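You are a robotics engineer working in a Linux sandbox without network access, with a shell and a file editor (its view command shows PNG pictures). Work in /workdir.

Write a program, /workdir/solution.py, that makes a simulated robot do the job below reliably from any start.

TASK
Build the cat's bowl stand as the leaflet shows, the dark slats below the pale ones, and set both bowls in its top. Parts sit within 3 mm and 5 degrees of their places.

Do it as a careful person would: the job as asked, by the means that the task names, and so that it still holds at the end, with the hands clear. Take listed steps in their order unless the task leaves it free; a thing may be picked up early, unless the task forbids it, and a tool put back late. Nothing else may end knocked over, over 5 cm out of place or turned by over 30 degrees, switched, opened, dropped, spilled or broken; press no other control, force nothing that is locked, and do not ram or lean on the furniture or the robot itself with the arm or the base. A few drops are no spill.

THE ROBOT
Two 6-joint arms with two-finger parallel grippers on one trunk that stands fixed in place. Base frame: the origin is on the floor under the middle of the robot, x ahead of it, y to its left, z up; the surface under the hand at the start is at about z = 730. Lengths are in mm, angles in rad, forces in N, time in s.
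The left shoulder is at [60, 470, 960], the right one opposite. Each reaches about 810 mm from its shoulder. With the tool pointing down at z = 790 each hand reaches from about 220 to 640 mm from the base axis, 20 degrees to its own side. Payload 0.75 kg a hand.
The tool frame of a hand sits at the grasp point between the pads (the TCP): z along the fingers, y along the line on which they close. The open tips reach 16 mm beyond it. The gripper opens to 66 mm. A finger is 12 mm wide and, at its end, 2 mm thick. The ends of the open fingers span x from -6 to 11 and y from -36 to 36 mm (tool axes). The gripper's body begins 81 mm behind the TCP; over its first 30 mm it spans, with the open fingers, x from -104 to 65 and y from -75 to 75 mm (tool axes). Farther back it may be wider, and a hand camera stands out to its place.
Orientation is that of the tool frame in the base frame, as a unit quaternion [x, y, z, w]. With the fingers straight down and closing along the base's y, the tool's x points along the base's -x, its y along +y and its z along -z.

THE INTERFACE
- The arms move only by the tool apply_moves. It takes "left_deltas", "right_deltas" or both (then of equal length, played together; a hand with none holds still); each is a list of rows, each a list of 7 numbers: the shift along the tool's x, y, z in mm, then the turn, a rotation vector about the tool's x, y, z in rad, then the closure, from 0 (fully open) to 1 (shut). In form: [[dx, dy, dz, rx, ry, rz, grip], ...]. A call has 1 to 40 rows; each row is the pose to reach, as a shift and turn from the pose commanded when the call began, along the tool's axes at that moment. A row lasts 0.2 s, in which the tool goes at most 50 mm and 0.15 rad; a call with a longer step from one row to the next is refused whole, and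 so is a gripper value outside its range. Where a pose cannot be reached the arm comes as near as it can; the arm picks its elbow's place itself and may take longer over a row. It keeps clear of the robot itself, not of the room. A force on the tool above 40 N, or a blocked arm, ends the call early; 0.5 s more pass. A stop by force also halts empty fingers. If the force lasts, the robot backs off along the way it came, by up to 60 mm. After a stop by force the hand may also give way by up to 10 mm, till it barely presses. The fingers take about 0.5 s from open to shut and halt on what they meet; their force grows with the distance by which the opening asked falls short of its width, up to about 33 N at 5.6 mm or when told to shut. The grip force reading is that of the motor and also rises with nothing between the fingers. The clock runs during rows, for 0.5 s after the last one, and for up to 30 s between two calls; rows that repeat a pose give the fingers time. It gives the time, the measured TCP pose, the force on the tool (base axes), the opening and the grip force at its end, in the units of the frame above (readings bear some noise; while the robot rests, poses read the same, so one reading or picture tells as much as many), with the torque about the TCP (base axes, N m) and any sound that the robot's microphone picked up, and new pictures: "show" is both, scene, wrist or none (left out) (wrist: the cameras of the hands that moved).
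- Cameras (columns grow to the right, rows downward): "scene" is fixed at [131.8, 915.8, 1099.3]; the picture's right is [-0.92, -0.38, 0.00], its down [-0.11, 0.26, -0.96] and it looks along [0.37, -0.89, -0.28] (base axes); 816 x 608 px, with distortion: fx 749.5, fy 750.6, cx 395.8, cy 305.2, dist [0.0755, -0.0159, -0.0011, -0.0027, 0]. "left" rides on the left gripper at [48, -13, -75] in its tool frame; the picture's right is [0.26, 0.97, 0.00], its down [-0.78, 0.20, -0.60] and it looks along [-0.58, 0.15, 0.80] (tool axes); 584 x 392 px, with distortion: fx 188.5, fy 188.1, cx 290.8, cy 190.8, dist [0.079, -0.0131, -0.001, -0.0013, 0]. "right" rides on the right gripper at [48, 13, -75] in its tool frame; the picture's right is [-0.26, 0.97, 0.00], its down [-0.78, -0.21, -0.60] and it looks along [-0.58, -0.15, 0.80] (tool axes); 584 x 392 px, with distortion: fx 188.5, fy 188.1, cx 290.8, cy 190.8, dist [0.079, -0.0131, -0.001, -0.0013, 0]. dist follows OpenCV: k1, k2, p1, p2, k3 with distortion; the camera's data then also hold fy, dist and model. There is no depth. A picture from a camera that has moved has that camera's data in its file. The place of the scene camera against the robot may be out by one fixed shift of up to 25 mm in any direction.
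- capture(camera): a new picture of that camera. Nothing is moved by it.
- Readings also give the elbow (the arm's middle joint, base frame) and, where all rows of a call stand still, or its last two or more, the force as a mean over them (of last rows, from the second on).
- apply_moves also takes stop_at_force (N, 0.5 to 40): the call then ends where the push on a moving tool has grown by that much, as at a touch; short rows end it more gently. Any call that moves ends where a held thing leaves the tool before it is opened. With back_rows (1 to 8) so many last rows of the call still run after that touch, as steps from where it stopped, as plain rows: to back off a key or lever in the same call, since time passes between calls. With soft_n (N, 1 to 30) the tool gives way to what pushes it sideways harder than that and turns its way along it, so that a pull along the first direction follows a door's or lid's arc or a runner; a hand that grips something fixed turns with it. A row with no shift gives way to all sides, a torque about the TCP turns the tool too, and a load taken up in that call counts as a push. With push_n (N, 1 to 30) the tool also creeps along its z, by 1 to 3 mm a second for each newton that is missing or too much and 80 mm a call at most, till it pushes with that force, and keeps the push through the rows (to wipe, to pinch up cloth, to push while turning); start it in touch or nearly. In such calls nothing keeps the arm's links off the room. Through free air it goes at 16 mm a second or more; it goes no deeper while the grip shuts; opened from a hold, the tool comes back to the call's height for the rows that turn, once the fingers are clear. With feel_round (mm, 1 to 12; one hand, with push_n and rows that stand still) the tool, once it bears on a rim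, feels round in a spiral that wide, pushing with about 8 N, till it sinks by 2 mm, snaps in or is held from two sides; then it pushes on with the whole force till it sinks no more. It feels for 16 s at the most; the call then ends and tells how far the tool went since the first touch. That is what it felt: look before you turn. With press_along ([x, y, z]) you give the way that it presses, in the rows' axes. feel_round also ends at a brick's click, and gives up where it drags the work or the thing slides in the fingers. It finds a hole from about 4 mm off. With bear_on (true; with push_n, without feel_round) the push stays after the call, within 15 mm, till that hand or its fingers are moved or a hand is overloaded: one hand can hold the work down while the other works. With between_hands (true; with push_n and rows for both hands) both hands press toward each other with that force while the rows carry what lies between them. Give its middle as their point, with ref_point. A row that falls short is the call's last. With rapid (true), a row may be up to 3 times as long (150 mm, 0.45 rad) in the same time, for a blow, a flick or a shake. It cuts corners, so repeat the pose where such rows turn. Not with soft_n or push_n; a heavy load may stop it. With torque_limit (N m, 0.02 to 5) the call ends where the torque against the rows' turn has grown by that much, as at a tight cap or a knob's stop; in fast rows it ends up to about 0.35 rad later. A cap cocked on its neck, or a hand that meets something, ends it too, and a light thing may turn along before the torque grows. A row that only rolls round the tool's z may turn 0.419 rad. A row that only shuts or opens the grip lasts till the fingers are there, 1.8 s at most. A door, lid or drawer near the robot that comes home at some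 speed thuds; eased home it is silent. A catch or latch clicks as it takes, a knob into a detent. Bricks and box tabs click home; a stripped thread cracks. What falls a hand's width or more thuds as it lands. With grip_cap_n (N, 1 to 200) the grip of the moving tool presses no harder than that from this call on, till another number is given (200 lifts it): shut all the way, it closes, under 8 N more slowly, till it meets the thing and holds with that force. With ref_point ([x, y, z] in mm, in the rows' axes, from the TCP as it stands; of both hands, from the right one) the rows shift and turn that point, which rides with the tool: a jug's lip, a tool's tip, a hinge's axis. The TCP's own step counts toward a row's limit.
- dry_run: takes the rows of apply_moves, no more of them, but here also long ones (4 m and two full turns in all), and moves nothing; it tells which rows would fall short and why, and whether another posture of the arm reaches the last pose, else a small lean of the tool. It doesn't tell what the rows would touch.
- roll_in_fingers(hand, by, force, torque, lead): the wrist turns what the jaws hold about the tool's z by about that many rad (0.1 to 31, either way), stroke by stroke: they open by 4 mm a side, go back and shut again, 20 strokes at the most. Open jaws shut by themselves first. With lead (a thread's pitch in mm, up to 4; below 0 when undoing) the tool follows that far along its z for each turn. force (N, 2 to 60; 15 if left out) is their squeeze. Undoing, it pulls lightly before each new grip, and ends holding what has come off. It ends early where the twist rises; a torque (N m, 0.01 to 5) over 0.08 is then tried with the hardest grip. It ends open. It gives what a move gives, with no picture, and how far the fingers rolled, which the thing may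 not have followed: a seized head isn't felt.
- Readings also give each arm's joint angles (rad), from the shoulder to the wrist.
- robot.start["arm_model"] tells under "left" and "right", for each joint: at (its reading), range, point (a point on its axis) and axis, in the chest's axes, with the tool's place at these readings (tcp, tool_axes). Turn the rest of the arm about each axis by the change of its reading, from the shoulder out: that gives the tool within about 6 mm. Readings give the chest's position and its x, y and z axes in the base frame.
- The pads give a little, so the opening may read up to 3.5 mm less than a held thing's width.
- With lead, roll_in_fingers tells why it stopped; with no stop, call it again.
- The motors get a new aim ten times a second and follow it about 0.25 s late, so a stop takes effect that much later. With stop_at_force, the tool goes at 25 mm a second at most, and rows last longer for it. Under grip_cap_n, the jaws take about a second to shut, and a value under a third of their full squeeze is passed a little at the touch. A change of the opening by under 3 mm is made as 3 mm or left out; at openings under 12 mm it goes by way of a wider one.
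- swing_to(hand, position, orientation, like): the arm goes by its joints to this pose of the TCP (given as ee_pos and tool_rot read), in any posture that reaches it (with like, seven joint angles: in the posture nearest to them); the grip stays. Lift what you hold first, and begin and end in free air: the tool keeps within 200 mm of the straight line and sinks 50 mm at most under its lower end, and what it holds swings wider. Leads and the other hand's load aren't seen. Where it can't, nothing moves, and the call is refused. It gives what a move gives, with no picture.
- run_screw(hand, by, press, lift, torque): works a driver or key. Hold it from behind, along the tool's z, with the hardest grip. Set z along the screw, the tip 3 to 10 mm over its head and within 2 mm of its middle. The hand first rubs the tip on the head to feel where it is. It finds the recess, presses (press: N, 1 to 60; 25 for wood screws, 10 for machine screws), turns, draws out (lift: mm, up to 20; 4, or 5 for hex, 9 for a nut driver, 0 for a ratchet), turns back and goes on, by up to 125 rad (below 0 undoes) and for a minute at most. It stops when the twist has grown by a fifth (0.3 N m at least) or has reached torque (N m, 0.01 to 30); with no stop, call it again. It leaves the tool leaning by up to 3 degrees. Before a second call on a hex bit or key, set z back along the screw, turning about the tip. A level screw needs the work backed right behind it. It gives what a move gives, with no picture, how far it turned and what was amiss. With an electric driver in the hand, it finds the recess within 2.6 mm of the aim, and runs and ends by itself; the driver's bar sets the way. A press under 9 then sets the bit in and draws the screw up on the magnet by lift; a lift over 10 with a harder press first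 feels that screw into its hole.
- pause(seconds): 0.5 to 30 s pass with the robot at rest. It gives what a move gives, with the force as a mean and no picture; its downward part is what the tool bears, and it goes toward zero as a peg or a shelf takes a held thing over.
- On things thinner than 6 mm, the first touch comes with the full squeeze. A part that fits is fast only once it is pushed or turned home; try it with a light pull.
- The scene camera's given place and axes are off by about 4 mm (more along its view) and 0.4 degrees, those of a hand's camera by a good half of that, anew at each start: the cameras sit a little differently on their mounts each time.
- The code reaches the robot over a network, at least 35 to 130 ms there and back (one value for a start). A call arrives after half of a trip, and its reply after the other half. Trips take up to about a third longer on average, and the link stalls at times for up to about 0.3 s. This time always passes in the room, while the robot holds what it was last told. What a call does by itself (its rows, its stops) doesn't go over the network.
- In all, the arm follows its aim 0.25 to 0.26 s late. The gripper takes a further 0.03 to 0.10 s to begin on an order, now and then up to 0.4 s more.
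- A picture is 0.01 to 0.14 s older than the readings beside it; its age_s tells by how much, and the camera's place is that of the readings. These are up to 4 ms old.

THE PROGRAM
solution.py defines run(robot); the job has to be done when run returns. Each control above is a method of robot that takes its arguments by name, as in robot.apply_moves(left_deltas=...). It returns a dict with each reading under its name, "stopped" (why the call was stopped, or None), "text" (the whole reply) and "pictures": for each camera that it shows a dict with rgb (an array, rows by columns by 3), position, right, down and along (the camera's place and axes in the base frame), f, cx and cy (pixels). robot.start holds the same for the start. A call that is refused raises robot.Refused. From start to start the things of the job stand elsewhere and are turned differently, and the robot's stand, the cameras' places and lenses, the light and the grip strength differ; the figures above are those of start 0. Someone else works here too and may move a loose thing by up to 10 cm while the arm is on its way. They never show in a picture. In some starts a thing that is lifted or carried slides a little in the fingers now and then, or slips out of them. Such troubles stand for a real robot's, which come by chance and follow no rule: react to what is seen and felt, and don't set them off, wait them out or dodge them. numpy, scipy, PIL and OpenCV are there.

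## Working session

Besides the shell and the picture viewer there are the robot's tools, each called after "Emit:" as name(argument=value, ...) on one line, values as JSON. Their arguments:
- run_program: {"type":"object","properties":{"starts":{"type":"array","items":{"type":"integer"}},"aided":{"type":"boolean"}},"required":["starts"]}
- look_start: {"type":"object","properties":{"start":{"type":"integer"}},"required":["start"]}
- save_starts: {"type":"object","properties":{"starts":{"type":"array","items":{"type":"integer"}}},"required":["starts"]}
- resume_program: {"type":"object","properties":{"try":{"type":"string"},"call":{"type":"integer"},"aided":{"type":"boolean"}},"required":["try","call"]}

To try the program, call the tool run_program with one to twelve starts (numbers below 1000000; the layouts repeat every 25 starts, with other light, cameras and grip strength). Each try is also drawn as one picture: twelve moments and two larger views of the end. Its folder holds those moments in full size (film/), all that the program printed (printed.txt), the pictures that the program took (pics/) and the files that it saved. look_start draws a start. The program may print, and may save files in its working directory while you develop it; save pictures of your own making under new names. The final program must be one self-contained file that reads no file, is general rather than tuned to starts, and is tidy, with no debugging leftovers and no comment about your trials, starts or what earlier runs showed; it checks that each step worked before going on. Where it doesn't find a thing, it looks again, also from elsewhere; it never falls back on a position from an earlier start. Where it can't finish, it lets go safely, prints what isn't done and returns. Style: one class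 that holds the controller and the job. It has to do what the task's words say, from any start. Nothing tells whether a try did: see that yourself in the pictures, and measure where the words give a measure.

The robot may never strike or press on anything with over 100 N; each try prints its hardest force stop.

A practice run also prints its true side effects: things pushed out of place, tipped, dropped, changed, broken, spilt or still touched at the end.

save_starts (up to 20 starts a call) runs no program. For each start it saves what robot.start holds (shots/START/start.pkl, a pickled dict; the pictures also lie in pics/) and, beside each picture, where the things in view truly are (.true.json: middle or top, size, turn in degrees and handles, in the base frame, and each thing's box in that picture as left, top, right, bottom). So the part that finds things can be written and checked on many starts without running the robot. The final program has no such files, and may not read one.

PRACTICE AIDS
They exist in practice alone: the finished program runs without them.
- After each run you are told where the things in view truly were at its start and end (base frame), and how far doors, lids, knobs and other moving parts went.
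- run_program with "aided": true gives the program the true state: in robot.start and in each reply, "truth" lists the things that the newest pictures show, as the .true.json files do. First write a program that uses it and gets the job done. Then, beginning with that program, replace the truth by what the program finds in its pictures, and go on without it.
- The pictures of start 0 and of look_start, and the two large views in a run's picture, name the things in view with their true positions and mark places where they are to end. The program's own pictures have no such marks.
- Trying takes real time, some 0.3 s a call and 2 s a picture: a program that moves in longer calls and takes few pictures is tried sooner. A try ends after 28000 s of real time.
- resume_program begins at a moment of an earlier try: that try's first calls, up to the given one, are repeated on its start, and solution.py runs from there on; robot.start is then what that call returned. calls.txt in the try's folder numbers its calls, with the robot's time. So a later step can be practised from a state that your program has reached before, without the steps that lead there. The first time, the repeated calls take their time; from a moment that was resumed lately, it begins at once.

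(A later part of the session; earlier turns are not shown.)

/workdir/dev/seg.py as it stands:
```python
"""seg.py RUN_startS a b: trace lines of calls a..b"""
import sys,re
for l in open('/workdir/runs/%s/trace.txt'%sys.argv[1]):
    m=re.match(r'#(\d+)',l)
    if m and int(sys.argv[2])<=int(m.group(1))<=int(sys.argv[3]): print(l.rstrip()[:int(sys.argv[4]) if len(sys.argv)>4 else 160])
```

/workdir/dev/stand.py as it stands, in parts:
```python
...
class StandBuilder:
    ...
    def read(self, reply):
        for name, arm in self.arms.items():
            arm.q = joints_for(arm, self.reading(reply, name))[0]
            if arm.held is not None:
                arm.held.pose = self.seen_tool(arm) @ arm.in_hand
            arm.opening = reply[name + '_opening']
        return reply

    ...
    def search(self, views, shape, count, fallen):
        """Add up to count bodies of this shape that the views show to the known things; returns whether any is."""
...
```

Emit:
run_program(starts=[35,42,43,44,46,47,48,49], aided=true)

```text
start 35: the program ran to its end; ended at 1061 s after 583 calls; force stops 0; side effects: none; picture: runs/016_start35/film.png
truly, at the start (base frame, mm): grooved leg middle [356.0, 247.0, 789.0], turned -112.0 degrees; grooved leg middle [447.0, 244.0, 789.0], turned 104.0 degrees; grooved leg middle [353.0, -97.0, 789.0], turned 128.0 degrees; grooved leg middle [483.0, 200.0, 779.0], turned 21.0 degrees; dark side slat middle [515.0, -138.0, 758.0], turned 0.0 degrees; dark side slat middle [515.0, -206.0, 758.0], turned 0.0 degrees; pale side slat middle [565.0, -174.0, 758.0], turned -177.0 degrees; pale side slat middle [515.0, -240.0, 758.0], turned 0.0 degrees; end panel middle [435.0, 480.0, 774.0], turned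 0.0 degrees; end panel middle [575.0, 480.0, 774.0], turned 0.0 degrees; stand top middle [520.0, 360.0, 768.0], turned 0.0 degrees; cat bowl middle [440.0, -323.0, 763.0], turned -90.0 degrees; cat bowl middle [590.0, -323.0, 763.0], turned -90.0 degrees; stand plinth middle [560.0, 62.0, 753.0], turned -90.0 degrees; bowl stand job board middle [595.0, 62.0, 745.0], turned -90.0 degrees
truly, at the end (base frame, mm): grooved leg middle [500.0, 202.0, 797.0], turned -90.0 degrees; grooved leg middle [620.0, 202.0, 797.0], turned -180.0 degrees; grooved leg middle [500.0, -78.0, 797.0], turned 0.0 degrees; grooved leg middle [620.0, -78.0, 797.0], turned 90.0 degrees; dark side slat middle [500.0, 62.0, 781.0], turned 90.0 degrees; pale side slat middle [500.0, 62.0, 812.0], turned 90.0 degrees; end panel middle [560.0, 202.0, 797.0], turned 0.0 degrees; end panel middle [561.0, -77.0, 797.0], turned -180.0 degrees; stand top middle [560.0, 62.0, 837.0], turned -90.0 degrees; cat bowl middle [562.0, -4.0, 828.0], turned -105.0 degrees; cat bowl middle [560.0, 127.0, 828.0], turned -74.0 degrees; scrap tray middle [612.0, -450.0, 741.0], turned -90.0 degrees
The stand is built and both bowls are in it.

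start 42: the program ran to its end; ended at 974 s after 588 calls; force stops 0; side effects: none; picture: runs/016_start42/film.png
truly, at the start (base frame, mm): grooved leg middle [348.0, 176.0, 789.0], turned 41.0 degrees; grooved leg middle [472.0, 37.0, 777.0], turned -81.0 degrees; grooved leg middle [351.0, 83.0, 789.0], turned 41.0 degrees; grooved leg middle [465.0, -114.0, 756.0], turned 83.0 degrees; dark side slat middle [515.0, -139.0, 758.0], turned 0.0 degrees; dark side slat middle [515.0, -206.0, 758.0], turned 0.0 degrees; pale side slat middle [515.0, -172.0, 758.0], turned 0.0 degrees; pale side slat middle [515.0, -240.0, 758.0], turned 0.0 degrees; end panel middle [435.0, 480.0, 774.0], turned 0.0 degrees; end panel middle [575.0, 480.0, 774.0], turned 0.0 degrees; stand top middle [520.0, 360.0, 768.0], turned 0.0 degrees; cat bowl middle [430.0, -403.0, 760.0], turned -77.0 degrees; cat bowl middle [590.0, -323.0, 763.0], turned -90.0 degrees; stand plinth middle [560.0, 62.0, 753.0], turned -90.0 degrees; bowl stand job board middle [595.0, 62.0, 745.0], turned -90.0 degrees; scrap tray middle [612.0, -450.0, 741.0], turned -90.0 degrees
truly, at the end (base frame, mm): grooved leg middle [499.0, 202.0, 797.0], turned -90.0 degrees; grooved leg middle [618.0, -78.0, 797.0], turned 180.0 degrees; grooved leg middle [498.0, -78.0, 797.0], turned 0.0 degrees; grooved leg middle [619.0, 202.0, 797.0], turned -90.0 degrees; dark side slat middle [499.0, 62.0, 781.0], turned 90.0 degrees; pale side slat middle [499.0, 62.0, 812.0], turned 90.0 degrees; end panel middle [558.0, -78.0, 797.0], turned 180.0 degrees; stand top middle [558.0, 62.0, 837.0], turned 90.0 degrees; cat bowl middle [561.0, -3.0, 828.0], turned 23.0 degrees; cat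 bowl middle [559.0, 128.0, 828.0], turned -115.0 degrees; scrap tray middle [612.0, -450.0, 741.0], turned -90.0 degrees; clogged filter middle [695.0, -450.0, 747.0], turned -90.0 degrees
The stand is built and both bowls are in it.

start 43: the program ran to its end; ended at 909 s after 515 calls; force stops 0; side effects: none; picture: runs/016_start43/film.png
truly, at the start (base frame, mm): grooved leg middle [364.0, 1.0, 789.0], turned -115.0 degrees; grooved leg middle [363.0, 158.0, 789.0], turned -149.0 degrees; grooved leg middle [352.0, 65.0, 789.0], turned 30.0 degrees; grooved leg middle [453.0, 19.0, 789.0], turned -89.0 degrees; dark side slat middle [515.0, -138.0, 758.0], turned 0.0 degrees; dark side slat middle [515.0, -206.0, 758.0], turned 0.0 degrees; pale side slat middle [536.0, -240.0, 758.0], turned 0.0 degrees; pale side slat middle [357.0, -270.0, 758.0], turned 87.0 degrees; end panel middle [435.0, 480.0, 774.0], turned 0.0 degrees; end panel middle [575.0, 480.0, 774.0], turned 0.0 degrees; stand top middle [520.0, 360.0, 768.0], turned 0.0 degrees; cat bowl middle [440.0, -323.0, 763.0], turned -90.0 degrees; cat bowl middle [590.0, -323.0, 763.0], turned -90.0 degrees; stand plinth middle [560.0, 62.0, 753.0], turned -90.0 degrees; bowl stand job board middle [595.0, 62.0, 745.0], turned -90.0 degrees; scrap tray middle [612.0, -450.0, 741.0], turned -90.0 degrees
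truly, at the end (base frame, mm): grooved leg middle [620.0, -78.0, 797.0], turned 90.0 degrees; grooved leg middle [501.0, 202.0, 797.0], turned -90.0 degrees; grooved leg middle [621.0, 202.0, 797.0], turned 180.0 degrees; grooved leg middle [500.0, -78.0, 797.0], turned 0.0 degrees; dark side slat middle [500.0, 62.0, 781.0], turned 90.0 degrees; pale side slat middle [500.0, 62.0, 812.0], turned 90.0 degrees; end panel middle [561.0, 202.0, 797.0], turned 0.0 degrees; stand top middle [560.0, 62.0, 837.0], turned -90.0 degrees; cat bowl middle [561.0, -1.0, 828.0], turned -140.0 degrees; cat bowl middle [559.0, 127.0, 828.0], turned -134.0 degrees; scrap tray middle [612.0, -450.0, 741.0], turned -90.0 degrees
The stand is built and both bowls are in it.

start 44: the program ran to its end; ended at 1022 s after 602 calls; force stops 0; side effects: none; picture: runs/016_start44/film.png
truly, at the start (base frame, mm): grooved leg middle [357.0, 132.0, 789.0], turned -61.0 degrees; grooved leg middle [418.0, 236.0, 789.0], turned 49.0 degrees; grooved leg middle [352.0, 71.0, 789.0], turned 13.0 degrees; grooved leg middle [342.0, -132.0, 756.0], turned 161.0 degrees; dark side slat middle [515.0, -139.0, 758.0], turned 0.0 degrees; dark side slat middle [515.0, -206.0, 758.0], turned 0.0 degrees; pale side slat middle [515.0, -172.0, 758.0], turned 0.0 degrees; pale side slat middle [515.0, -240.0, 758.0], turned 0.0 degrees; end panel middle [435.0, 480.0, 774.0], turned 0.0 degrees; end panel middle [575.0, 480.0, 774.0], turned 0.0 degrees; stand top middle [520.0, 360.0, 768.0], turned 0.0 degrees; cat bowl middle [440.0, -323.0, 763.0], turned -90.0 degrees; cat bowl middle [590.0, -323.0, 763.0], turned -90.0 degrees; stand plinth middle [560.0,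 62.0, 753.0], turned -90.0 degrees; bowl stand job board middle [595.0, 62.0, 745.0], turned -90.0 degrees
truly, at the end (base frame, mm): grooved leg middle [499.0, -78.0, 797.0], turned 0.0 degrees; grooved leg middle [500.0, 202.0, 797.0], turned -90.0 degrees; grooved leg middle [620.0, 202.0, 797.0], turned -180.0 degrees; grooved leg middle [620.0, -78.0, 797.0], turned -180.0 degrees; dark side slat middle [499.0, 62.0, 781.0], turned 90.0 degrees; pale side slat middle [499.0, 62.0, 812.0], turned 90.0 degrees; end panel middle [560.0, -78.0, 797.0], turned 180.0 degrees; stand top middle [560.0, 62.0, 837.0], turned 90.0 degrees; cat bowl middle [562.0, -3.0, 828.0], turned -135.0 degrees; cat bowl middle [561.0, 130.0, 828.0], turned -135.0 degrees; scrap tray middle [613.0, -453.0, 741.0], turned -89.0 degrees; clogged filter middle [695.0, -450.0, 747.0], turned -90.0 degrees
The stand is built and both bowls are in it.

start 46: the program ran to its end; ended at 894 s after 524 calls; force stops 0; side effects: none; picture: runs/016_start46/film.png
truly, at the start (base frame, mm): grooved leg middle [357.0, 168.0, 789.0], turned -171.0 degrees; grooved leg middle [399.0, 237.0, 789.0], turned 108.0 degrees; grooved leg middle [347.0, 221.0, 789.0], turned -125.0 degrees; grooved leg middle [353.0, -94.0, 789.0], turned -50.0 degrees; dark side slat middle [515.0, -138.0, 758.0], turned 0.0 degrees; dark side slat middle [515.0, -206.0, 758.0], turned 0.0 degrees; pale side slat middle [515.0, -172.0, 758.0], turned 0.0 degrees; pale side slat middle [515.0, -240.0, 758.0], turned 0.0 degrees; end panel middle [435.0, 480.0, 774.0], turned 0.0 degrees; end panel middle [575.0, 480.0, 774.0], turned 0.0 degrees; stand top middle [520.0, 360.0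, 768.0], turned 0.0 degrees; cat bowl middle [411.0, -405.0, 760.0], turned 21.0 degrees; cat bowl middle [590.0, -323.0, 763.0], turned -90.0 degrees; stand plinth middle [560.0, 62.0, 753.0], turned -90.0 degrees; bowl stand job board middle [595.0, 62.0, 745.0], turned -90.0 degrees
truly, at the end (base frame, mm): grooved leg middle [620.0, -78.0, 797.0], turned 90.0 degrees; grooved leg middle [500.0, 202.0, 797.0], turned -90.0 degrees; grooved leg middle [620.0, 202.0, 797.0], turned 180.0 degrees; grooved leg middle [500.0, -78.0, 797.0], turned 0.0 degrees; dark side slat middle [500.0, 62.0, 781.0], turned 90.0 degrees; pale side slat middle [500.0, 63.0, 812.0], turned 90.0 degrees; end panel middle [561.0, 202.0, 797.0], turned 0.0 degrees; stand top middle [560.0, 62.0, 837.0], turned 90.0 degrees; cat bowl middle [562.0, -3.0, 828.0], turned 128.0 degrees; cat bowl middle [562.0, 129.0, 828.0], turned -61.0 degrees; scrap tray middle [612.0, -450.0, 741.0], turned -90.0 degrees; clogged filter middle [695.0, -450.0, 747.0], turned -90.0 degrees
The stand is built and both bowls are in it.

start 47: the program ran to its end; ended at 968 s after 564 calls; force stops 0; side effects: none; picture: runs/016_start47/film.png
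truly, at the start (base frame, mm): grooved leg middle [300.0, 37.0, 789.0], turned -95.0 degrees; grooved leg middle [423.0, 123.0, 777.0], turned -82.0 degrees; grooved leg middle [313.0, 91.0, 789.0], turned -164.0 degrees; grooved leg middle [360.0, 54.0, 790.0], turned 0.0 degrees; dark side slat middle [465.0, -38.0, 758.0], turned 0.0 degrees; dark side slat middle [465.0, -106.0, 758.0], turned 0.0 degrees; pale side slat middle [465.0, -72.0, 758.0], turned 0.0 degrees; pale side slat middle [465.0, -140.0, 758.0], turned 0.0 degrees; end panel middle [385.0, 580.0, 774.0], turned 0.0 degrees; end panel middle [525.0, 580.0, 774.0], turned 0.0 degrees; stand top middle [470.0, 460.0, 768.0], turned 0.0 degrees; cat bowl middle [401.0, -302.0, 760.0], turned -84.0 degrees; cat bowl middle [540.0, -223.0, 763.0], turned -90.0 degrees; stand plinth middle [510.0, 162.0, 753.0], turned -90.0 degrees; bowl stand job board middle [545.0, 162.0, 745.0], turned -90.0 degrees; bowl stand leaflet middle [716.0, 162.0, 875.0], turned -90.0 degrees
truly, at the end (base frame, mm): grooved leg middle [450.0, 305.0, 797.0], turned -91.0 degrees; grooved leg middle [565.0, 22.0, 797.0], turned 89.0 degrees; grooved leg middle [570.0, 303.0, 797.0], turned 179.0 degrees; grooved leg middle [445.0, 25.0, 797.0], turned -1.0 degrees; dark side slat middle [447.0, 165.0, 781.0], turned 89.0 degrees; pale side slat middle [447.0, 165.0, 812.0], turned 89.0 degrees; end panel middle [509.0, 304.0, 797.0], turned -1.0 degrees; stand top middle [507.0, 163.0, 837.0], turned -91.0 degrees; cat bowl middle [506.0, 99.0, 828.0], turned 82.0 degrees; cat bowl middle [509.0, 229.0, 828.0], turned -152.0 degrees; scrap tray middle [562.0, -350.0, 741.0], turned -90.0 degrees; stand plinth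 middle [507.0, 163.0, 753.0], turned -91.0 degrees; bowl stand job board middle [545.0, 162.0, 745.0], turned -90.0 degrees; clogged filter middle [645.0, -350.0, 747.0], turned -90.0 degrees; baffle nut middle [740.0, -350.0, 833.0], turned -90.0 degrees; trap bowl middle [740.0, -350.0, 828.0], turned -90.0 degrees
The stand is built and both bowls are in it.

start 48: the program ran to its end; ended at 1021 s after 592 calls; force stops 0; side effects: none; picture: runs/016_start48/film.png
truly, at the start (base frame, mm): grooved leg middle [347.0, 102.0, 789.0], turned -97.0 degrees; grooved leg middle [346.0, 174.0, 789.0], turned -145.0 degrees; grooved leg middle [355.0, -59.0, 789.0], turned 160.0 degrees; grooved leg middle [414.0, 249.0, 789.0], turned 70.0 degrees; dark side slat middle [515.0, -138.0, 758.0], turned 0.0 degrees; dark side slat middle [515.0, -206.0, 758.0], turned 0.0 degrees; pale side slat middle [515.0, -172.0, 758.0], turned 0.0 degrees; pale side slat middle [515.0, -240.0, 758.0], turned 0.0 degrees; end panel middle [435.0, 480.0, 774.0], turned 0.0 degrees; end panel middle [575.0, 480.0, 774.0], turned 0.0 degrees; stand top middle [520.0, 360.0, 768.0], turned 0.0 degrees; cat bowl middle [439.0, -379.0, 763.0], turned 148.0 degrees; cat bowl middle [590.0, -323.0, 763.0], turned -90.0 degrees; stand plinth middle [560.0, 62.0, 753.0], turned -90.0 degrees; bowl stand job board middle [595.0, 62.0, 745.0], turned -90.0 degrees
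truly, at the end (base frame, mm): grooved leg middle [500.0, 202.0, 797.0], turned -90.0 degrees; grooved leg middle [620.0, 202.0, 797.0], turned -180.0 degrees; grooved leg middle [500.0, -78.0, 797.0], turned 0.0 degrees; grooved leg middle [620.0, -78.0, 797.0], turned 90.0 degrees; dark side slat middle [500.0, 62.0, 781.0], turned 90.0 degrees; pale side slat middle [500.0, 62.0, 812.0], turned 90.0 degrees; end panel middle [560.0, 202.0, 797.0], turned 0.0 degrees; stand top middle [560.0, 62.0, 837.0], turned -90.0 degrees; cat bowl middle [561.0, 130.0, 828.0], turned 167.0 degrees; cat bowl middle [561.0, -3.0, 828.0], turned -120.0 degrees; scrap tray middle [612.0, -450.0, 741.0], turned -90.0 degrees; clogged filter middle [695.0, -450.0, 747.0], turned -90.0 degrees
The stand is built and both bowls are in it.

start 49: the program ran to its end; ended at 950 s after 548 calls; force stops 0; side effects: none; picture: runs/016_start49/film.png
truly, at the start (base frame, mm): grooved leg middle [361.0, 220.0, 789.0], turned -173.0 degrees; grooved leg middle [354.0, -22.0, 789.0], turned -162.0 degrees; grooved leg middle [360.0, 131.0, 789.0], turned 84.0 degrees; grooved leg middle [464.0, 97.0, 776.0], turned 78.0 degrees; dark side slat middle [515.0, -138.0, 758.0], turned 0.0 degrees; dark side slat middle [515.0, -206.0, 758.0], turned 0.0 degrees; pale side slat middle [515.0, -172.0, 758.0], turned 0.0 degrees; pale side slat middle [515.0, -240.0, 758.0], turned 0.0 degrees; end panel middle [435.0, 480.0, 774.0], turned 0.0 degrees; end panel middle [575.0, 480.0, 774.0], turned 0.0 degrees; stand top middle [520.0, 360.0, 768.0], turned 0.0 degrees; cat bowl middle [391.0, -324.0, 763.0], turned 79.0 degrees; cat bowl middle [590.0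, -323.0, 763.0], turned -90.0 degrees; stand plinth middle [560.0, 62.0, 753.0], turned -90.0 degrees; bowl stand job board middle [595.0, 62.0, 745.0], turned -90.0 degrees
truly, at the end (base frame, mm): grooved leg middle [500.0, 202.0, 797.0], turned -90.0 degrees; grooved leg middle [501.0, -78.0, 797.0], turned 0.0 degrees; grooved leg middle [620.0, 203.0, 797.0], turned -180.0 degrees; grooved leg middle [621.0, -77.0, 797.0], turned 90.0 degrees; dark side slat middle [501.0, 63.0, 781.0], turned 90.0 degrees; pale side slat middle [501.0, 63.0, 812.0], turned 90.0 degrees; end panel middle [561.0, -78.0, 797.0], turned -180.0 degrees; stand top middle [560.0, 63.0, 837.0], turned 90.0 degrees; cat bowl middle [563.0, -4.0, 828.0], turned -23.0 degrees; cat bowl middle [560.0, 128.0, 828.0], turned -58.0 degrees; scrap tray middle [612.0, -450.0, 741.0], turned -90.0 degrees; clogged filter middle [695.0, -450.0, 747.0], turned -90.0 degrees
The stand is built and both bowls are in it.
```

```bash
cd /workdir/dev; cat sm.py; python sm.py 016 | cut -c1-260; cat endtruth.py; python endtruth.py 016
```

```text
"""sm.py RUN: short summary of every try of a run"""
import sys,glob,re
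for d in sorted(glob.glob('/workdir/runs/%s*'%sys.argv[1])):
    L=open(d+'/trace.txt').read().split('\n'); print('==',d.split('/')[-1],L[-2][:150] if len(L)>1 else 'EMPTY'); cur=None; tries=0; out=[]
    for l in L:
        w=l.split()
        if len(w)<2: continue
        if w[1] in('PUT','PICK'):
            if cur and tries>2: out.append('%s tries=%d'%(cur,tries))
            cur=' '.join(w[:5]).split('[')[0]+(w[-1] if w[1]=='PUT' else ''); tries=0
        if w[1]=='low' and 'PUT' in (cur or ''): tries+=1; tries+=tries==1
        if w[1] in('TROUBLE','FORGET','SETDOWN','GROOVES','travel','Traceback') or w[1]=='FOUND' and not l.endswith('MISSING []') or w[1]=='FOUND' and len(w)>5 or 'Error' in l: out.append(l[:150])
        if 'ERR' in l and '-e' in sys.argv: out.append('%s %s %s %s'%(w[0],cur,w[1],l[l.index('ERR'):]))
        m=re.search(r' F(\d+)',l)
        if m and int(m.group(1))>14: out.append('%s %s F%s'%(w[0],cur,m.group(1)))
    print('\n'.join('   '+o for o in out))
== 016_start35 real 1220 s cpu 181 undone []
   #49 FOUND 14 MISSING [('leg', 1)]
   #94 FOUND leg[507, 193, 779]:0.87 MISSING []
== 016_start42 real 1254 s cpu 178 undone []
   #237 PUT far dark slath-90/l40 tries=3
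== 016_start43 real 1084 s cpu 149 undone []
   #63 TROUBLE the far right leg is out of reach with this grasp
   #64 SETDOWN leg
== 016_start44 real 1223 s cpu 168 undone []
   #504 TROUBLE the right hand was stopped: stopped in row 8 (right hand): the held thing left the tool; the commanded pose is now the measured one
   #505 FORGET bowl [ 585. -305.  909.] 0.94
   #556 FOUND bowl[581, -345, 782]:0.96 MISSING []
== 016_start46 real 1109 s cpu 152 undone []
   #305 PUT near pale slath90/l19 tries=3
== 016_start47 real 1195 s cpu 177 undone []
   #49 FOUND 14 MISSING [('leg', 1)]
   #90 FOUND leg[412, 137, 777]:0.85 MISSING []
   #167 TROUBLE the far right leg does not sit right
   #124 PUT far right legh0/l53 tries=3
   #178 PUT far right legh179/l-52 tries=3
== 016_start48 real 1216 s cpu 171 undone []
   #190 TROUBLE the right hand was stopped: stopped in row 5 (right hand): the held thing left the tool; the commanded pose is now the measured one
   #191 FORGET dark slat [ 504. -219.  798.] 0.73
   #242 FOUND dark slat[501, -219, 759]:0.70 MISSING []
== 016_start49 real 1117 s cpu 153 undone []
   #70   GROOVES turned
   #81   GROOVES turned
"""endtruth.py RUN: last logged truth of each seated thing against the plinth"""
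import sys,glob,pickle,numpy as np
from rig import read_log
np.set_printoptions(precision=1,suppress=True,linewidth=200)
for d in sorted(glob.glob('/workdir/runs/%s*'%sys.argv[1])):
    T=[r['truth'] for nm,k,r in read_log(d) if nm=='capture' and not isinstance(r,str) and r.get('truth')]
    T=[t for t in T if any('plinth' in x['name'] for x in t)]
    if not T: continue
    pl=next(x for x in T[-1] if 'plinth' in x['name']); a=np.radians((pl['yaw']+180)%180-90); R=np.array([[np.cos(a),np.sin(a),0],[-np.sin(a),np.cos(a),0],[0,0,1]])
    print(d.split('/')[-1],' '.join('%s%s'%(x['name'].split()[-1],R@(np.array(x['centre'])-pl['centre'])) for x in T[-1] if 'bowl' in x['name'] or 'top' in x['name']))
016_start35 top[ 0.  0. 84.] bowl[  2. -66.  75.] bowl[ 0. 65. 75.] board[35.  0. -8.] leaflet[206.   0. 122.]
016_start42 top[-1.  1. 84.] bowl[  2. -64.  75.] bowl[ 0. 67. 75.] board[36.  1. -8.] leaflet[207.   1. 122.]
016_start43 top[-1.  0. 84.] bowl[  0. -63.  75.] bowl[-2. 65. 75.] board[34.  0. -8.] leaflet[205.   0. 122.]
016_start44 top[ 0.  0. 84.] bowl[  2. -65.  75.] bowl[ 1. 68. 75.] board[35.  0. -8.] leaflet[206.   0. 122.]
016_start46 top[ 0.  0. 84.] bowl[  2. -65.  75.] bowl[ 2. 67. 75.] board[35.  0. -8.] leaflet[206.   0. 122.]
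016_start47 top[ 0.  0. 84.] bowl[  0.1 -64.   75. ] bowl[ 0.8 66.  75. ] board[38.  -0.3 -8. ] leaflet[209.    2.6 122. ]
016_start48 top[ 0.  0. 84.] bowl[ 1. 68. 75.] bowl[  1. -65.  75.] board[35.  0. -8.] leaflet[206.   0. 122.]
016_start49 top[-1.  1. 84.] bowl[  2. -66.  75.] bowl[-1. 66. 75.] board[34.  0. -8.] leaflet[205.   0. 122.]
```

```bash
cd /workdir/dev; for d in ../runs/016_* ../runs/015_*; do python - $d <<'EOF'
import sys,re
L=open(sys.argv[1]+'/trace.txt').read().split('\n'); cur=''; out=[]
for l in L:
    w=l.split()
    if len(w)>1 and w[1] in('PUT','PICK'): cur=' '.join(w[1:4])
    if len(w)>1 and w[1]=='look' and cur.startswith('PUT') and ('bowl' in cur or 'top' in cur) and 'rack' not in cur: out.append(cur.split()[1]+re.search(r'goal (\[[^|]*)',l).group(1)+']')
print(sys.argv[1][-7:],' '.join(out))
EOF
done; python seg.py 016_start43 480 520 170
```

```text
start35 top[-0.1 -0.1 -0.2] right[1.3 -1.4 0.1] left[-0.7 -0.6 -0.1]
start42 top[-0.1 0.2 -0.8] right[1.1 -0.4 -0.4] left[-2.1 -1.2 1.3]
start43 top[-0.1 0.4 -0.2] right[-1.1 1.6 0.4] left[-2.2 -0.5 0.0]
start44 top[0.1 -0.1 -0.9] right[1.2 0.2 -0.4] left[-1.7 -0.2 1.5]
start46 top[0.3 0.2 -0.3] right[-0.3 -0.6 1.2] left[0.9 0.7 0.4]
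start47 top[-0.2 0.0 -0.1] right[-0.8 0.2 0.1] left[0.5 -1.5 0.1]
start48 top[0.1 0.3 -0.4] right[0.2 -0.2 0.6] left[-0.6 0.3 0.3]
start49 top[-0.3 0.4 -0.9] right[0.6 -1.9 -0.5] left[-0.9 -0.3 0.1]
start34 top[-0.3 0.3 -0.4] right[-0.5 -1.7 -0.3] left[-0.3 0.2 -0.2]
start35 top[0.1 -0.3 -0.1] right[-1.2 0.1 0.3]
start36 top[0.0 -0.3 -1.0] right[1.0 -1.2 -1.0] left[-1.0 -1.8 0.9]
start37 top[-0.1 0.3 -0.4] right[-0.3 1.1 -0.3] left[-1.0 0.1 0.6]
start38 top[0.2 0.2 -0.2] right[0.2 -1.7 -0.1] left[0.5 -1.0 -0.2]
start39 top[0.1 0.5 -0.4] right[-1.3 -0.4 0.6] left[0.6 -1.0 0.4]
start40 top[0.4 -0.3 -0.9] right[0.3 -1.2 -0.3] left[-2.4 -1.5 0.3]
start41 top[-0.1 0.4 -0.3] right[0.5 -1.2 0.6] left[-1.2 -1.4 -0.0]
start42 
start43 
start44 
start45 top[0.2 -0.4 -0.2] right[0.6 -0.9 0.3] left[-0.9 0.4 0.3]
#481   watch rs 0.93 n=[121  60] [0.3 0.3 0.6|0.3 -0.3 -0.5] goal [2.1 2.2 23.4|-0.8 -0.3 -0.1]
#482   low [-1.7 -1.1 -2.1|-0.3 0.2 0.0] F1 h 4.3..4.9
#483   down [1.3 3.1 4.9|0.9 -0.1 0.1] F0 h 2.8..4.3
#489   look rs 0.90 n=[131  72] [0.2 3.3 0.5|-0.1 -1.1 0.0] goal [0.2 3.3 0.5|-0.1 -1.1 0.0]
#489 PICK bowl [415. 111. 797.] left [ 0. 47. -8.] h-15/l1 cost 2.8 open 22 for left bowl
#493   look ls 0.92 n=[128  73] [0.6 1.6 -0.2|-0.6 0.6 -0.0]
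#495   low [0.5 0.4 0.1|0.0 -0.1 0.5] F1
#496   down [-0.5 0.8 1.9|-0.1 0.0 0.0] F2
#497   shut 6.8
#499   GUESS merit was 18.4 [2.4 0.3 -2.0|2.8 -4.9 2.0]
#499   watch l 0.92 n=[109] [-2.8 4.0 1.5|-4.0 -1.7 -1.5]
#499 PUT left bowl [565. 101. 846.] h-2/l0
#502   watch ls 0.93 n=[109  25] [-0.1 0.1 0.7|0.3 0.6 -0.5] goal [-0.4 -0.6 63.2|-0.1 0.5 0.0]
#503   low [0.7 1.0 0.1|0.0 -0.0 0.3] F1 h 47.0..47.1
#504   watch l 0.89 n=[108] [-0.1 0.0 0.0|0.1 0.1 -0.0] goal [1.3 1.0 47.3|-0.0 0.1 0.3]
#505   down [-0.4 -0.8 0.9|-0.1 0.1 0.1] F1 h 32.9..33.2
#507   watch ls 0.90 n=[109  26] [-0.1 0.0 0.3|0.2 0.0 -0.2] goal [-0.3 -1.1 32.1|-0.2 0.3 0.2]
#508   down [-0.5 -0.7 0.6|0.0 -0.0 -0.1] F1 h 19.0..19.1
#514   look ls 0.94 n=[117  49] [-2.0 -0.5 -0.0|-0.4 0.1 0.1] goal [-2.2 -0.5 0.0|-0.4 0.1 0.1]
```

```bash
cd /workdir/dev; python seg.py 016_start47 112 200 150; python seg.py 016_start43 50 80 150
```

```text
#114   look ls 0.85 n=[99 75] [1.0 -0.7 0.3|0.4 -0.2 0.4] goal [1.0 -0.7 0.3|0.4 -0.2 0.4]
#114 PICK leg [350. 284. 790.] left [0. 0. 7.] h90/l52 cost 1.9 open 41 for far right leg
#118   look ls 0.74 n=[153  76] [-0.0 -0.1 -0.2|0.4 0.2 -0.3]
#120   low [0.0 -0.7 0.1|-0.1 -0.1 -0.1] F1
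#121   down [0.9 1.8 -1.9|0.4 0.1 0.3] F1
#122   shut 27.5
#124   watch l 0.77 n=[170] [-0.1 0.3 -0.7|-1.7 1.2 1.2]
#124 PUT far right leg [559.  36. 797.] h0/l53
#127   watch ls 0.78 n=[169  44] [-0.1 -0.0 0.0|0.2 -0.3 -0.0] goal [1.3 -0.1 39.7|-0.2 -0.1 0.0]
#128   low [0.4 0.2 1.3|-0.1 -0.1 0.1] F1 h 23.2..23.3
#129   watch l 0.77 n=[168] [0.2 -0.0 -0.0|0.1 -0.4 0.0] goal [0.1 -0.0 22.7|-0.1 -0.5 0.0]
#130   down [4.7 -0.4 7.8|-0.1 -0.9 0.1] F4 h 14.6..15.1
#132   watch ls 0.81 n=[166  40] [-0.3 -0.0 -0.0|0.1 0.3 -0.1] goal [5.0 -0.5 15.4|-0.3 -0.6 0.1]
#133   sweep [-11.1 2.2 -2.0|-0.0 -0.0 -0.1] [4.1 0.1 5.6|-0.5 -0.7 0.3] F-2
#135   watch ls 0.77 n=[152  35] [-0.4 -0.2 0.7|1.5 -5.4 -1.3] goal [-5.7 1.8 10.8|-2.7 -5.9 -0.1]
#137   watch ls 0.81 n=[153  34] [0.2 -0.0 -0.2|-0.3 -1.3 0.1] goal [-5.9 1.8 11.0|-2.5 -7.2 0.1]
#139   watch ls 0.81 n=[152  34] [0.1 -0.1 -0.1|0.0 -0.4 0.1] goal [-5.9 1.7 11.1|-2.5 -7.5 0.1]
#142   watch ls 0.83 n=[164  40] [-0.1 0.1 0.2|-0.2 -0.3 -0.1] goal [-7.1 1.8 39.4|-1.7 -7.9 -0.3]
#143   low [0.9 2.8 -2.5|0.4 0.1 0.0] F2 h 19.4..19.7
#144   watch l 0.82 n=[165] [0.0 -0.0 -0.0|0.2 0.4 0.1] goal [1.0 3.0 19.1|0.3 0.5 -0.1]
#145   down [2.0 -2.1 7.4|0.1 -0.7 -0.3] F5 h 14.3..14.7
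#147   watch ls 0.81 n=[162  43] [0.0 0.1 -0.2|-0.5 1.1 0.2] goal [1.7 -2.1 14.5|0.6 0.5 -0.1]
#148   sweep [-4.5 5.2 -2.0|0.0 0.0 0.1] [1.6 -3.8 5.6|-0.8 -0.6 0.0] F-3
#150   watch ls 0.79 n=[155  38] [-0.2 -0.0 0.1|0.3 -0.5 -0.2] goal [-1.8 0.5 11.3|-0.7 0.0 0.4]
#151   down [6.4 -0.7 15.5|-0.6 -1.4 0.2] F8 h 13.1..14.1
#157   GUESS merit was -7.2 [3.1 0.3 9.8|0.2 9.0 -0.6]
#157   look ls 0.79 n=[155  84] [5.5 0.8 9.8|-0.6 9.8 -0.3] goal [6.5 0.7 9.9|-0.6 9.8 -0.1]
#167   look llrrs 0.84 n=[175 106 157 101  60] [0.1 -0.0 -0.2|-0.1 -0.0 0.4] goal [7.2 0.7 9.7|-0.7 9.8 0.4]
#167 TROUBLE the far right leg does not sit right
#167 PICK leg [563.  37. 806.] left [0. 0. 7.] h179/l-42 cost 4.1 open 41 for far right leg
#172   look ls 0.89 n=[86 79] [-0.0 -0.2 0.1|-0.0 0.1 -0.2]
#174   low [1.0 0.8 0.3|-0.0 -0.1 0.1] F2
#175   down [-1.2 0.8 -2.1|0.4 0.3 -0.2] F1
#176   shut 27.2
#178   watch l 0.77 n=[124] [0.0 0.1 0.2|0.0 0.1 0.5]
#178 PUT far right leg [555.  36. 797.] h179/l-52
#181   watch ls 0.83 n=[124  48] [0.1 -0.0 -0.1|0.2 -0.0 -0.1] goal [-1.2 -1.5 38.5|-0.2 0.0 -0.3]
#182   low [2.6 -1.2 5.9|-0.8 -0.5 -0.1] F0 h 27.6..28.3
#185   watch ls 0.84 n=[124  48] [0.1 -0.1 -0.0|-0.0 0.1 0.1] goal [2.7 -1.8 37.6|-0.7 -0.5 -0.5]
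#186   low [-1.0 -0.2 -2.2|0.3 0.2 0.2] F1 h 19.6..19.9
#187   watch l 0.80 n=[124] [-0.0 0.1 0.0|-0.1 0.0 -0.0] goal [-0.9 0.0 19.6|0.2 0.2 0.1]
#188   down [0.3 -0.3 -0.6|0.4 0.2 -0.1] F1 h 6.2..6.5
#190   watch ls 0.82 n=[121  41] [-0.1 -0.0 0.0|0.1 -0.1 -0.1] goal [0.3 -0.4 6.3|0.4 0.3 0.1]
#191   down [0.4 -0.2 2.4|0.0 -0.0 -0.1] F4 h 0.4..0.4
#197   look ls 0.87 n=[86 78] [0.2 -0.1 0.1|-0.1 -0.2 -0.2] goal [0.3 -0.1 0.1|-0.1 -0.2 -0.2]
#197 PICK leg [301. 106. 787.] left [0. 0. 7.] h15/l0 cost 0.1 open 41 for far left leg
#50 PICK leg [368. -25. 789.] right [ 0.  0. 18.] h154/l37 cost 3.4 open 41 for far right leg
#53   look rs 0.82 n=[164  39] [0.1 -0.1 0.1|-0.2 -0.1 0.2]
#55   low [-1.1 -0.8 -4.0|-0.4 0.5 0.1] F1
#56   down [-0.0 0.7 0.6|0.3 -0.1 0.0] F2
#57   shut 27.0
#59   watch r 0.80 n=[155] [-0.2 0.4 0.1|-0.6 -0.5 0.3]
#59 PUT far right leg [ 624. -105.  797.] h0/l37
#63   watch rs 0.85 n=[144  58] [-0.4 -0.4 2.9|0.6 -4.2 -0.6] goal [4.2 -0.5 40.8|-0.6 -4.7 0.2]
#63 TROUBLE the far right leg is out of reach with this grasp
#64   shut 27.0
#64 SETDOWN leg
#67   down [-0.9 -0.5 0.2|-0.1 0.2 0.2] F2
#68   down [-1.0 -1.1 -1.9|-0.3 0.4 -0.2] F0
#69   down [0.4 -0.0 -0.1|-0.1 0.1 0.2] F1
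#70   down [-0.5 -0.2 -1.0|-0.1 0.2 -0.1] F2
#71   down [-0.1 -0.0 0.4|0.1 0.1 -0.0] F1
#72   down [-0.8 -0.9 2.8|-0.1 0.4 0.0] F6
```

```bash
cd /workdir/dev; cat snap.py; grep -n "BOWL" vis.py | head -20; grep -n "^def bowl\|^BOWL =" -A22 vis.py | head -70; grep -n "^def doubt_of" -A22 vis.py; sed -n '/the gripper/,$p' vis.py
```

```text
from t9 import *
import glob
exec(open('/workdir/dev/tracer.py').read())
SH={s.name:s for s,_ in KIT}
class Run:
    def __init__(s,name):
        s.d=glob.glob('/workdir/runs/'+name)[0]; s.R=Replay(s.d); s.snaps=[]
        with open(s.d+'/snaps.pkl','rb') as f:
            while True:
                try: s.snaps.append(pickle.load(f))
                except EOFError: break
    def at(s,n): return next(x for x in s.snaps if x['n']==n)
    def restore(s,x,cls=None):
        b=(cls or Dev)(s.R); b.snap=lambda *a:None; b.save=False; b.out='/tmp'
        for n,p,seat in x['things']:
            o={'plinth':b.plinth,'rack':b.rack}.get(n) or thing(SH[n],p); o.pose=p; b.things.append(o)
            if seat: o.seat=next(t for t in b.seats if t.name==seat); o.seat.part=o
        b.site,b.scene_pose,b.balance=x['site'],x['scene_pose'],x['balance']; b.set_ground(BOARD)
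        for n,a in x['arms'].items():
            vars(b.arms[n]).update(copy.deepcopy(a)); b.arms[n].held=None if a['held'] is None else b.things[a['held']]
        for o in b.things: o.support=np.zeros((1,2))
        for a in b.arms.values():
            if hasattr(a,'given_mount'): a.mount=nudge(a.given_mount,a.errors[9:]); a.errors=np.r_[a.errors[:9],np.zeros(6)]; a.doubt[9:]=0; a.doubt[:,9:]=0; a.doubt[9:,9:]=np.diag(ARM_ERRORS[9:]**2)/4
        views=[]
        for n,name,arms in x['views']:
            for k,(q,o) in arms.items(): b.arms[k].q,b.arms[k].opening=q,o
            s.R.n=n-1; views.append(b.picture(name))
        if x['goal']: g=x['goal']; b.goal=Record(name=g[0],base=b.plinth if g[1]=='plinth' else b.rack,local=g[2],entry=g[3])
        return b,views,b.things[x['part'] or 0]
105:BOWL_HOLES = np.array([(0, -66.0), (0, 66.0)])
109:                  [rectangle(8.7, 8.7, at) for at in CORNERS] + [circle(52.8, at) for at in BOWL_HOLES])
115:BOWL = bowl_shape()
116:KIT = ((PLINTH, 1), (RACK, 1), (TOP, 1), (LEG, 4), (DARK_SLAT, 2), (PALE_SLAT, 2), (PANEL, 2), (BOWL, 2))
86:def bowl_shape(outer=57.3, inner=47.8, bead=1.4, base=39.0, height=39.0):
87-    """About the middle of its flange, round which a bead runs."""
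88-    return make_shape('bowl', 'steel',
89-                      [box((-x, x), (-y, y), (-height, -1)) for x, y in ((base, 18), (18, base), (31, 31))],
90-                      [outline_edges(circle(outer), bead), outline_edges(circle(inner)[::-1], 0)],
91-                      [np.vstack([outline_edges(circle(outer), bead)[:, 0], outline_edges(circle(base), -height)[:, 0]])])
92-
93-
94-def solid(*boxes):
95-    """A shape that only hides and hinders."""
96-    return make_shape('link', 'plain', [box(*b) for b in boxes], [])
97-
98-
99-def thing(shape, place):
100-    return Record(shape=shape, pose=place, seat=None, support=np.zeros((1, 2)))
101-
102-
103-# The kit, in mm. The long sides of plinth, top, rack, slats and panels run along their y.
104-CORNERS = rectangle(60.0, 140.0)
105-BOWL_HOLES = np.array([(0, -66.0), (0, 66.0)])
106-RACK_HOLES = np.array([(0, y) for y in (-108.0, -36.0, 36.0, 108.0)])
107-PLINTH = board_shape('plinth', 'pale', 80, 160, 10, [rectangle(8.4, 8.4, at) for at in CORNERS])
108-TOP = board_shape('top', 'pale', 80, 160, 8,
--
115:BOWL = bowl_shape()
116-KIT = ((PLINTH, 1), (RACK, 1), (TOP, 1), (LEG, 4), (DARK_SLAT, 2), (PALE_SLAT, 2), (PANEL, 2), (BOWL, 2))
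117-# How each stands as it is laid out: the height of its upper face, and how far its place and turn may be off.
118-RESTS = {'plinth': (23, (4, 4, 0.5), (0.2, 0.2, 2)),
119-         'rack': (16, (4, 4, 1), (0.3, 0.3, 2)),
120-         'top': (34, (4, 4, 2), (1, 1, 2)),
121-         'pale slat': (31, (2.5, 10, 1.5), (0.7, 1.5, 1.5)),
122-         'dark slat': (31, (2.5, 10, 1.5), (0.7, 1.5, 1.5)),
123-         'end panel': (62, (2.5, 5, 1.5), (1, 2, 3)),
124-         'bowl': (39, (6, 6, 5), (10, 10, 0.1))}
125-# How each may lie after a fall, in degrees: its headings, pitches and rolls.
126-FALLS = {'top': (range(0, 180, 5), range(-30, 31, 6), range(-30, 31, 10)),
127-         'pale slat': (range(0, 180, 4), range(-32, 33, 4), range(0, 180, 45)),
128-         'dark slat': (range(0, 180, 4), range(-32, 33, 4), range(0, 180, 45)),
129-         'end panel': (range(0, 180, 9), range(-30, 31, 10), range(0, 180, 15)),
130-         'bowl': ([0], range(-36, 37, 9), range(-36, 37, 9))}
131-
132-
133-def attitudes(headings, pitches=(0,), rolls=(0,)):
134-    turns = spin(EZ, rad(headings))[:, None, None] @ spin(EX, rad(pitches))[:, None] @ spin(EY, rad(rolls))
135-    return turns.reshape(-1, 4, 4)
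136-
137-
145:def doubt_of(body, distance):
146-    """The covariance of a body whose corners may be off by about this distance."""
147-    half = np.ptp(body.shape.points, axis=0) / 2
148-    return spread(distance, np.degrees(distance / np.maximum(np.sqrt(half @ half - half ** 2), 35)), body.pose)
149-
150-
151-def inside(points, body, margin=0.0):
152-    """Which points lie in the body, widened by the margin."""
153-    inner = carry(inverse(body.pose), points)[:, None]
154-    return ((inner > body.shape.boxes[:, 0] - margin) & (inner < body.shape.boxes[:, 1] + margin)).all(2).any(1)
155-
156-
157-def overlap(first, second):
158-    """Whether two bodies would fill the same space."""
159-    return any(inside(carry(a.pose, a.shape.points * 0.7 + a.shape.bounds.mean(0) * 0.3), b).mean() > 0.1
160-               for a, b in ((first, second), (second, first)))
161-
162-
163-# ---------------------------------------------------------------- cameras
164-
165-def camera_pose(picture):
166-    axes = np.column_stack([picture['right'], picture['down'], picture['along']])
167-    return pose(picture['position'], Rotation.from_matrix(axes).as_matrix())
# ---------------------------------------------------------------- the gripper
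# Sections of a finger: z, then its span in x and (outward from the pad) in y.

FINGER = np.array([(16, -3, 10, 0, 3), (-42, -19, 22, 5, 21), (-49, -21, 30, 6, 25), (-56, -23, 31, 7, 28),
                   (-61, -17, 23, 7, 27), (-81, -17, 23, 7, 27)], float)


def fingertip_shape(opening):
    """The outlines of both fingertips, as the hand's own camera sees them."""
    outline = np.array([(-8.65, 1.9, -4), (-1.65, 0.1, 16), (8.65, 0.1, 16), (11.95, 21.7, -14)]) + opening / 2 * EY
    edges = [(a, b, -EZ, EZ) for line in (outline, outline * (1, -1, 1)) for a, b in zip(line, line[1:])]
    return make_shape('fingertips', 'plain', [np.zeros((2, 3))], [edges])


def mask_fingers(view, opening, margin=2.0):
    """Mark the pixels that the hand's own fingers may cover as not free."""
    height, width = view.free.shape
    matrix = np.array([[view.f[0], 0, view.centre[0]], [0, view.f[1], view.centre[1]], [0, 0, 1]])
    grid = np.stack(np.meshgrid(np.arange(0, width + 8, 8.0), np.arange(0, height + 8, 8.0)), -1)
    rays = cv2.undistortPoints(grid.reshape(-1, 1, 2), matrix, view.dist).reshape(grid.shape).astype(np.float32)
    rays = sample(rays, np.stack(np.meshgrid(np.arange(width), np.arange(height)), -1) / 8)
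    canvas = np.ones((1000, 1000), np.float32)
    for side in (-1, 1):
        for pair in zip(FINGER, FINGER[1:]):
            corners = np.array([(x, side * (opening / 2 + y), z + margin * (z > 0))
                                for z, x0, x1, y0, y1 in pair
                                for x in (x0 - margin, x1 + margin) for y in (y0 - margin, y1 + margin)])
            local = carry(inverse(view.mount), corners)
            flat = local[:, :2] / np.maximum(local[:, 2:], 4) * 200 + 500
            cv2.fillConvexPoly(canvas, cv2.convexHull(np.round(flat).astype(np.int32)), 0)
    view.free *= sample(canvas, rays * 200 + 500) > 0.99


# Rail, the box on one side, the hand camera on the other, and the housing up to the wrist.
PALM = solid(((-28, 34), (-75, 75), (-111, -81)), ((-104, -28), (-28, 28), (-140, -81)),
             ((34, 65), (-27, 27), (-100, -66)), ((-32, 42), (-45, 45), (-225, -111)))
LINK = solid(((-45, 45), (-45, 45), (-30, 330)))
COLUMN = solid(((-90, 90), (-90, 90), (-300, 20)))


def hand_points(opening):
    """Points all over the hand, in the tool's frame."""
    points = [PALM.points]
    for z in np.concatenate([np.arange(16, -12, -4), np.arange(-12, -81, -7)]):
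        x0, x1, y0, y1 = (np.interp(-z, -FINGER[:, 0], FINGER[:, k]) for k in range(1, 5))
        points += [[(x, side * (opening / 2 + y), z)] for side in (-1, 1)
                   for x in np.linspace(x0, x1, int((x1 - x0) / 9) + 2) for y in np.linspace(y0, y1, int((y1 - y0) / 9) + 2)]
    return np.vstack(points)


def finger_shape(opening):
    """Both fingers as stacks of boxes."""
    boxes = []
    cuts = np.array([16, 8, 0, -12, -26, -42, -81])
    for high, low in zip(cuts, cuts[1:]):
        x0, x1, y0, y1 = (np.interp(-max(low + 2, -56), -FINGER[:, 0], FINGER[:, k]) for k in range(1, 5))
        boxes += [((x0, x1), sorted(side * (opening / 2 + np.array([y0 / 2, y1]))), (low, high)) for side in (-1, 1)]
    return solid(*boxes)


# ---------------------------------------------------------------- room to move
# A relief holds, for each square millimetre of the bench, the height of what stands there.

RELIEF_CORNER, RELIEF_SIZE = np.array([0, -800]), (1000, 1700)


def relief(things, ground, margin):
    """The things drawn over the ground's relief, all widened by the margin."""
    heights = np.zeros(RELIEF_SIZE, np.float32)
    hulls = [carry(item.pose, hull) for item in things for hull in item.shape.hulls]
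    for hull in sorted(hulls, key=lambda hull: hull[:, 2].max()):
        outline = cv2.convexHull(np.round(16 * (hull[:, :2] - RELIEF_CORNER))[:, ::-1].astype(np.int32))
        cv2.fillConvexPoly(heights, outline, hull[:, 2].max(), cv2.LINE_8, 4)
    kernel = cv2.getStructuringElement(cv2.MORPH_ELLIPSE if margin < 6 else cv2.MORPH_RECT, (2 * margin + 1,) * 2)
    return cv2.dilate(np.maximum(heights, ground), kernel)


def headroom(heights, poses, points):
    """For each pose, how far the lowest of its points stays above the relief."""
    world = carry(poses.astype(np.float32), points.astype(np.float32))
    i, j = (np.clip(world[..., k] - RELIEF_CORNER[k] + 0.5, 0, RELIEF_SIZE[k] - 1).astype(int) for k in (0, 1))
    return (world[..., 2] - heights[i, j]).min(-1)
```

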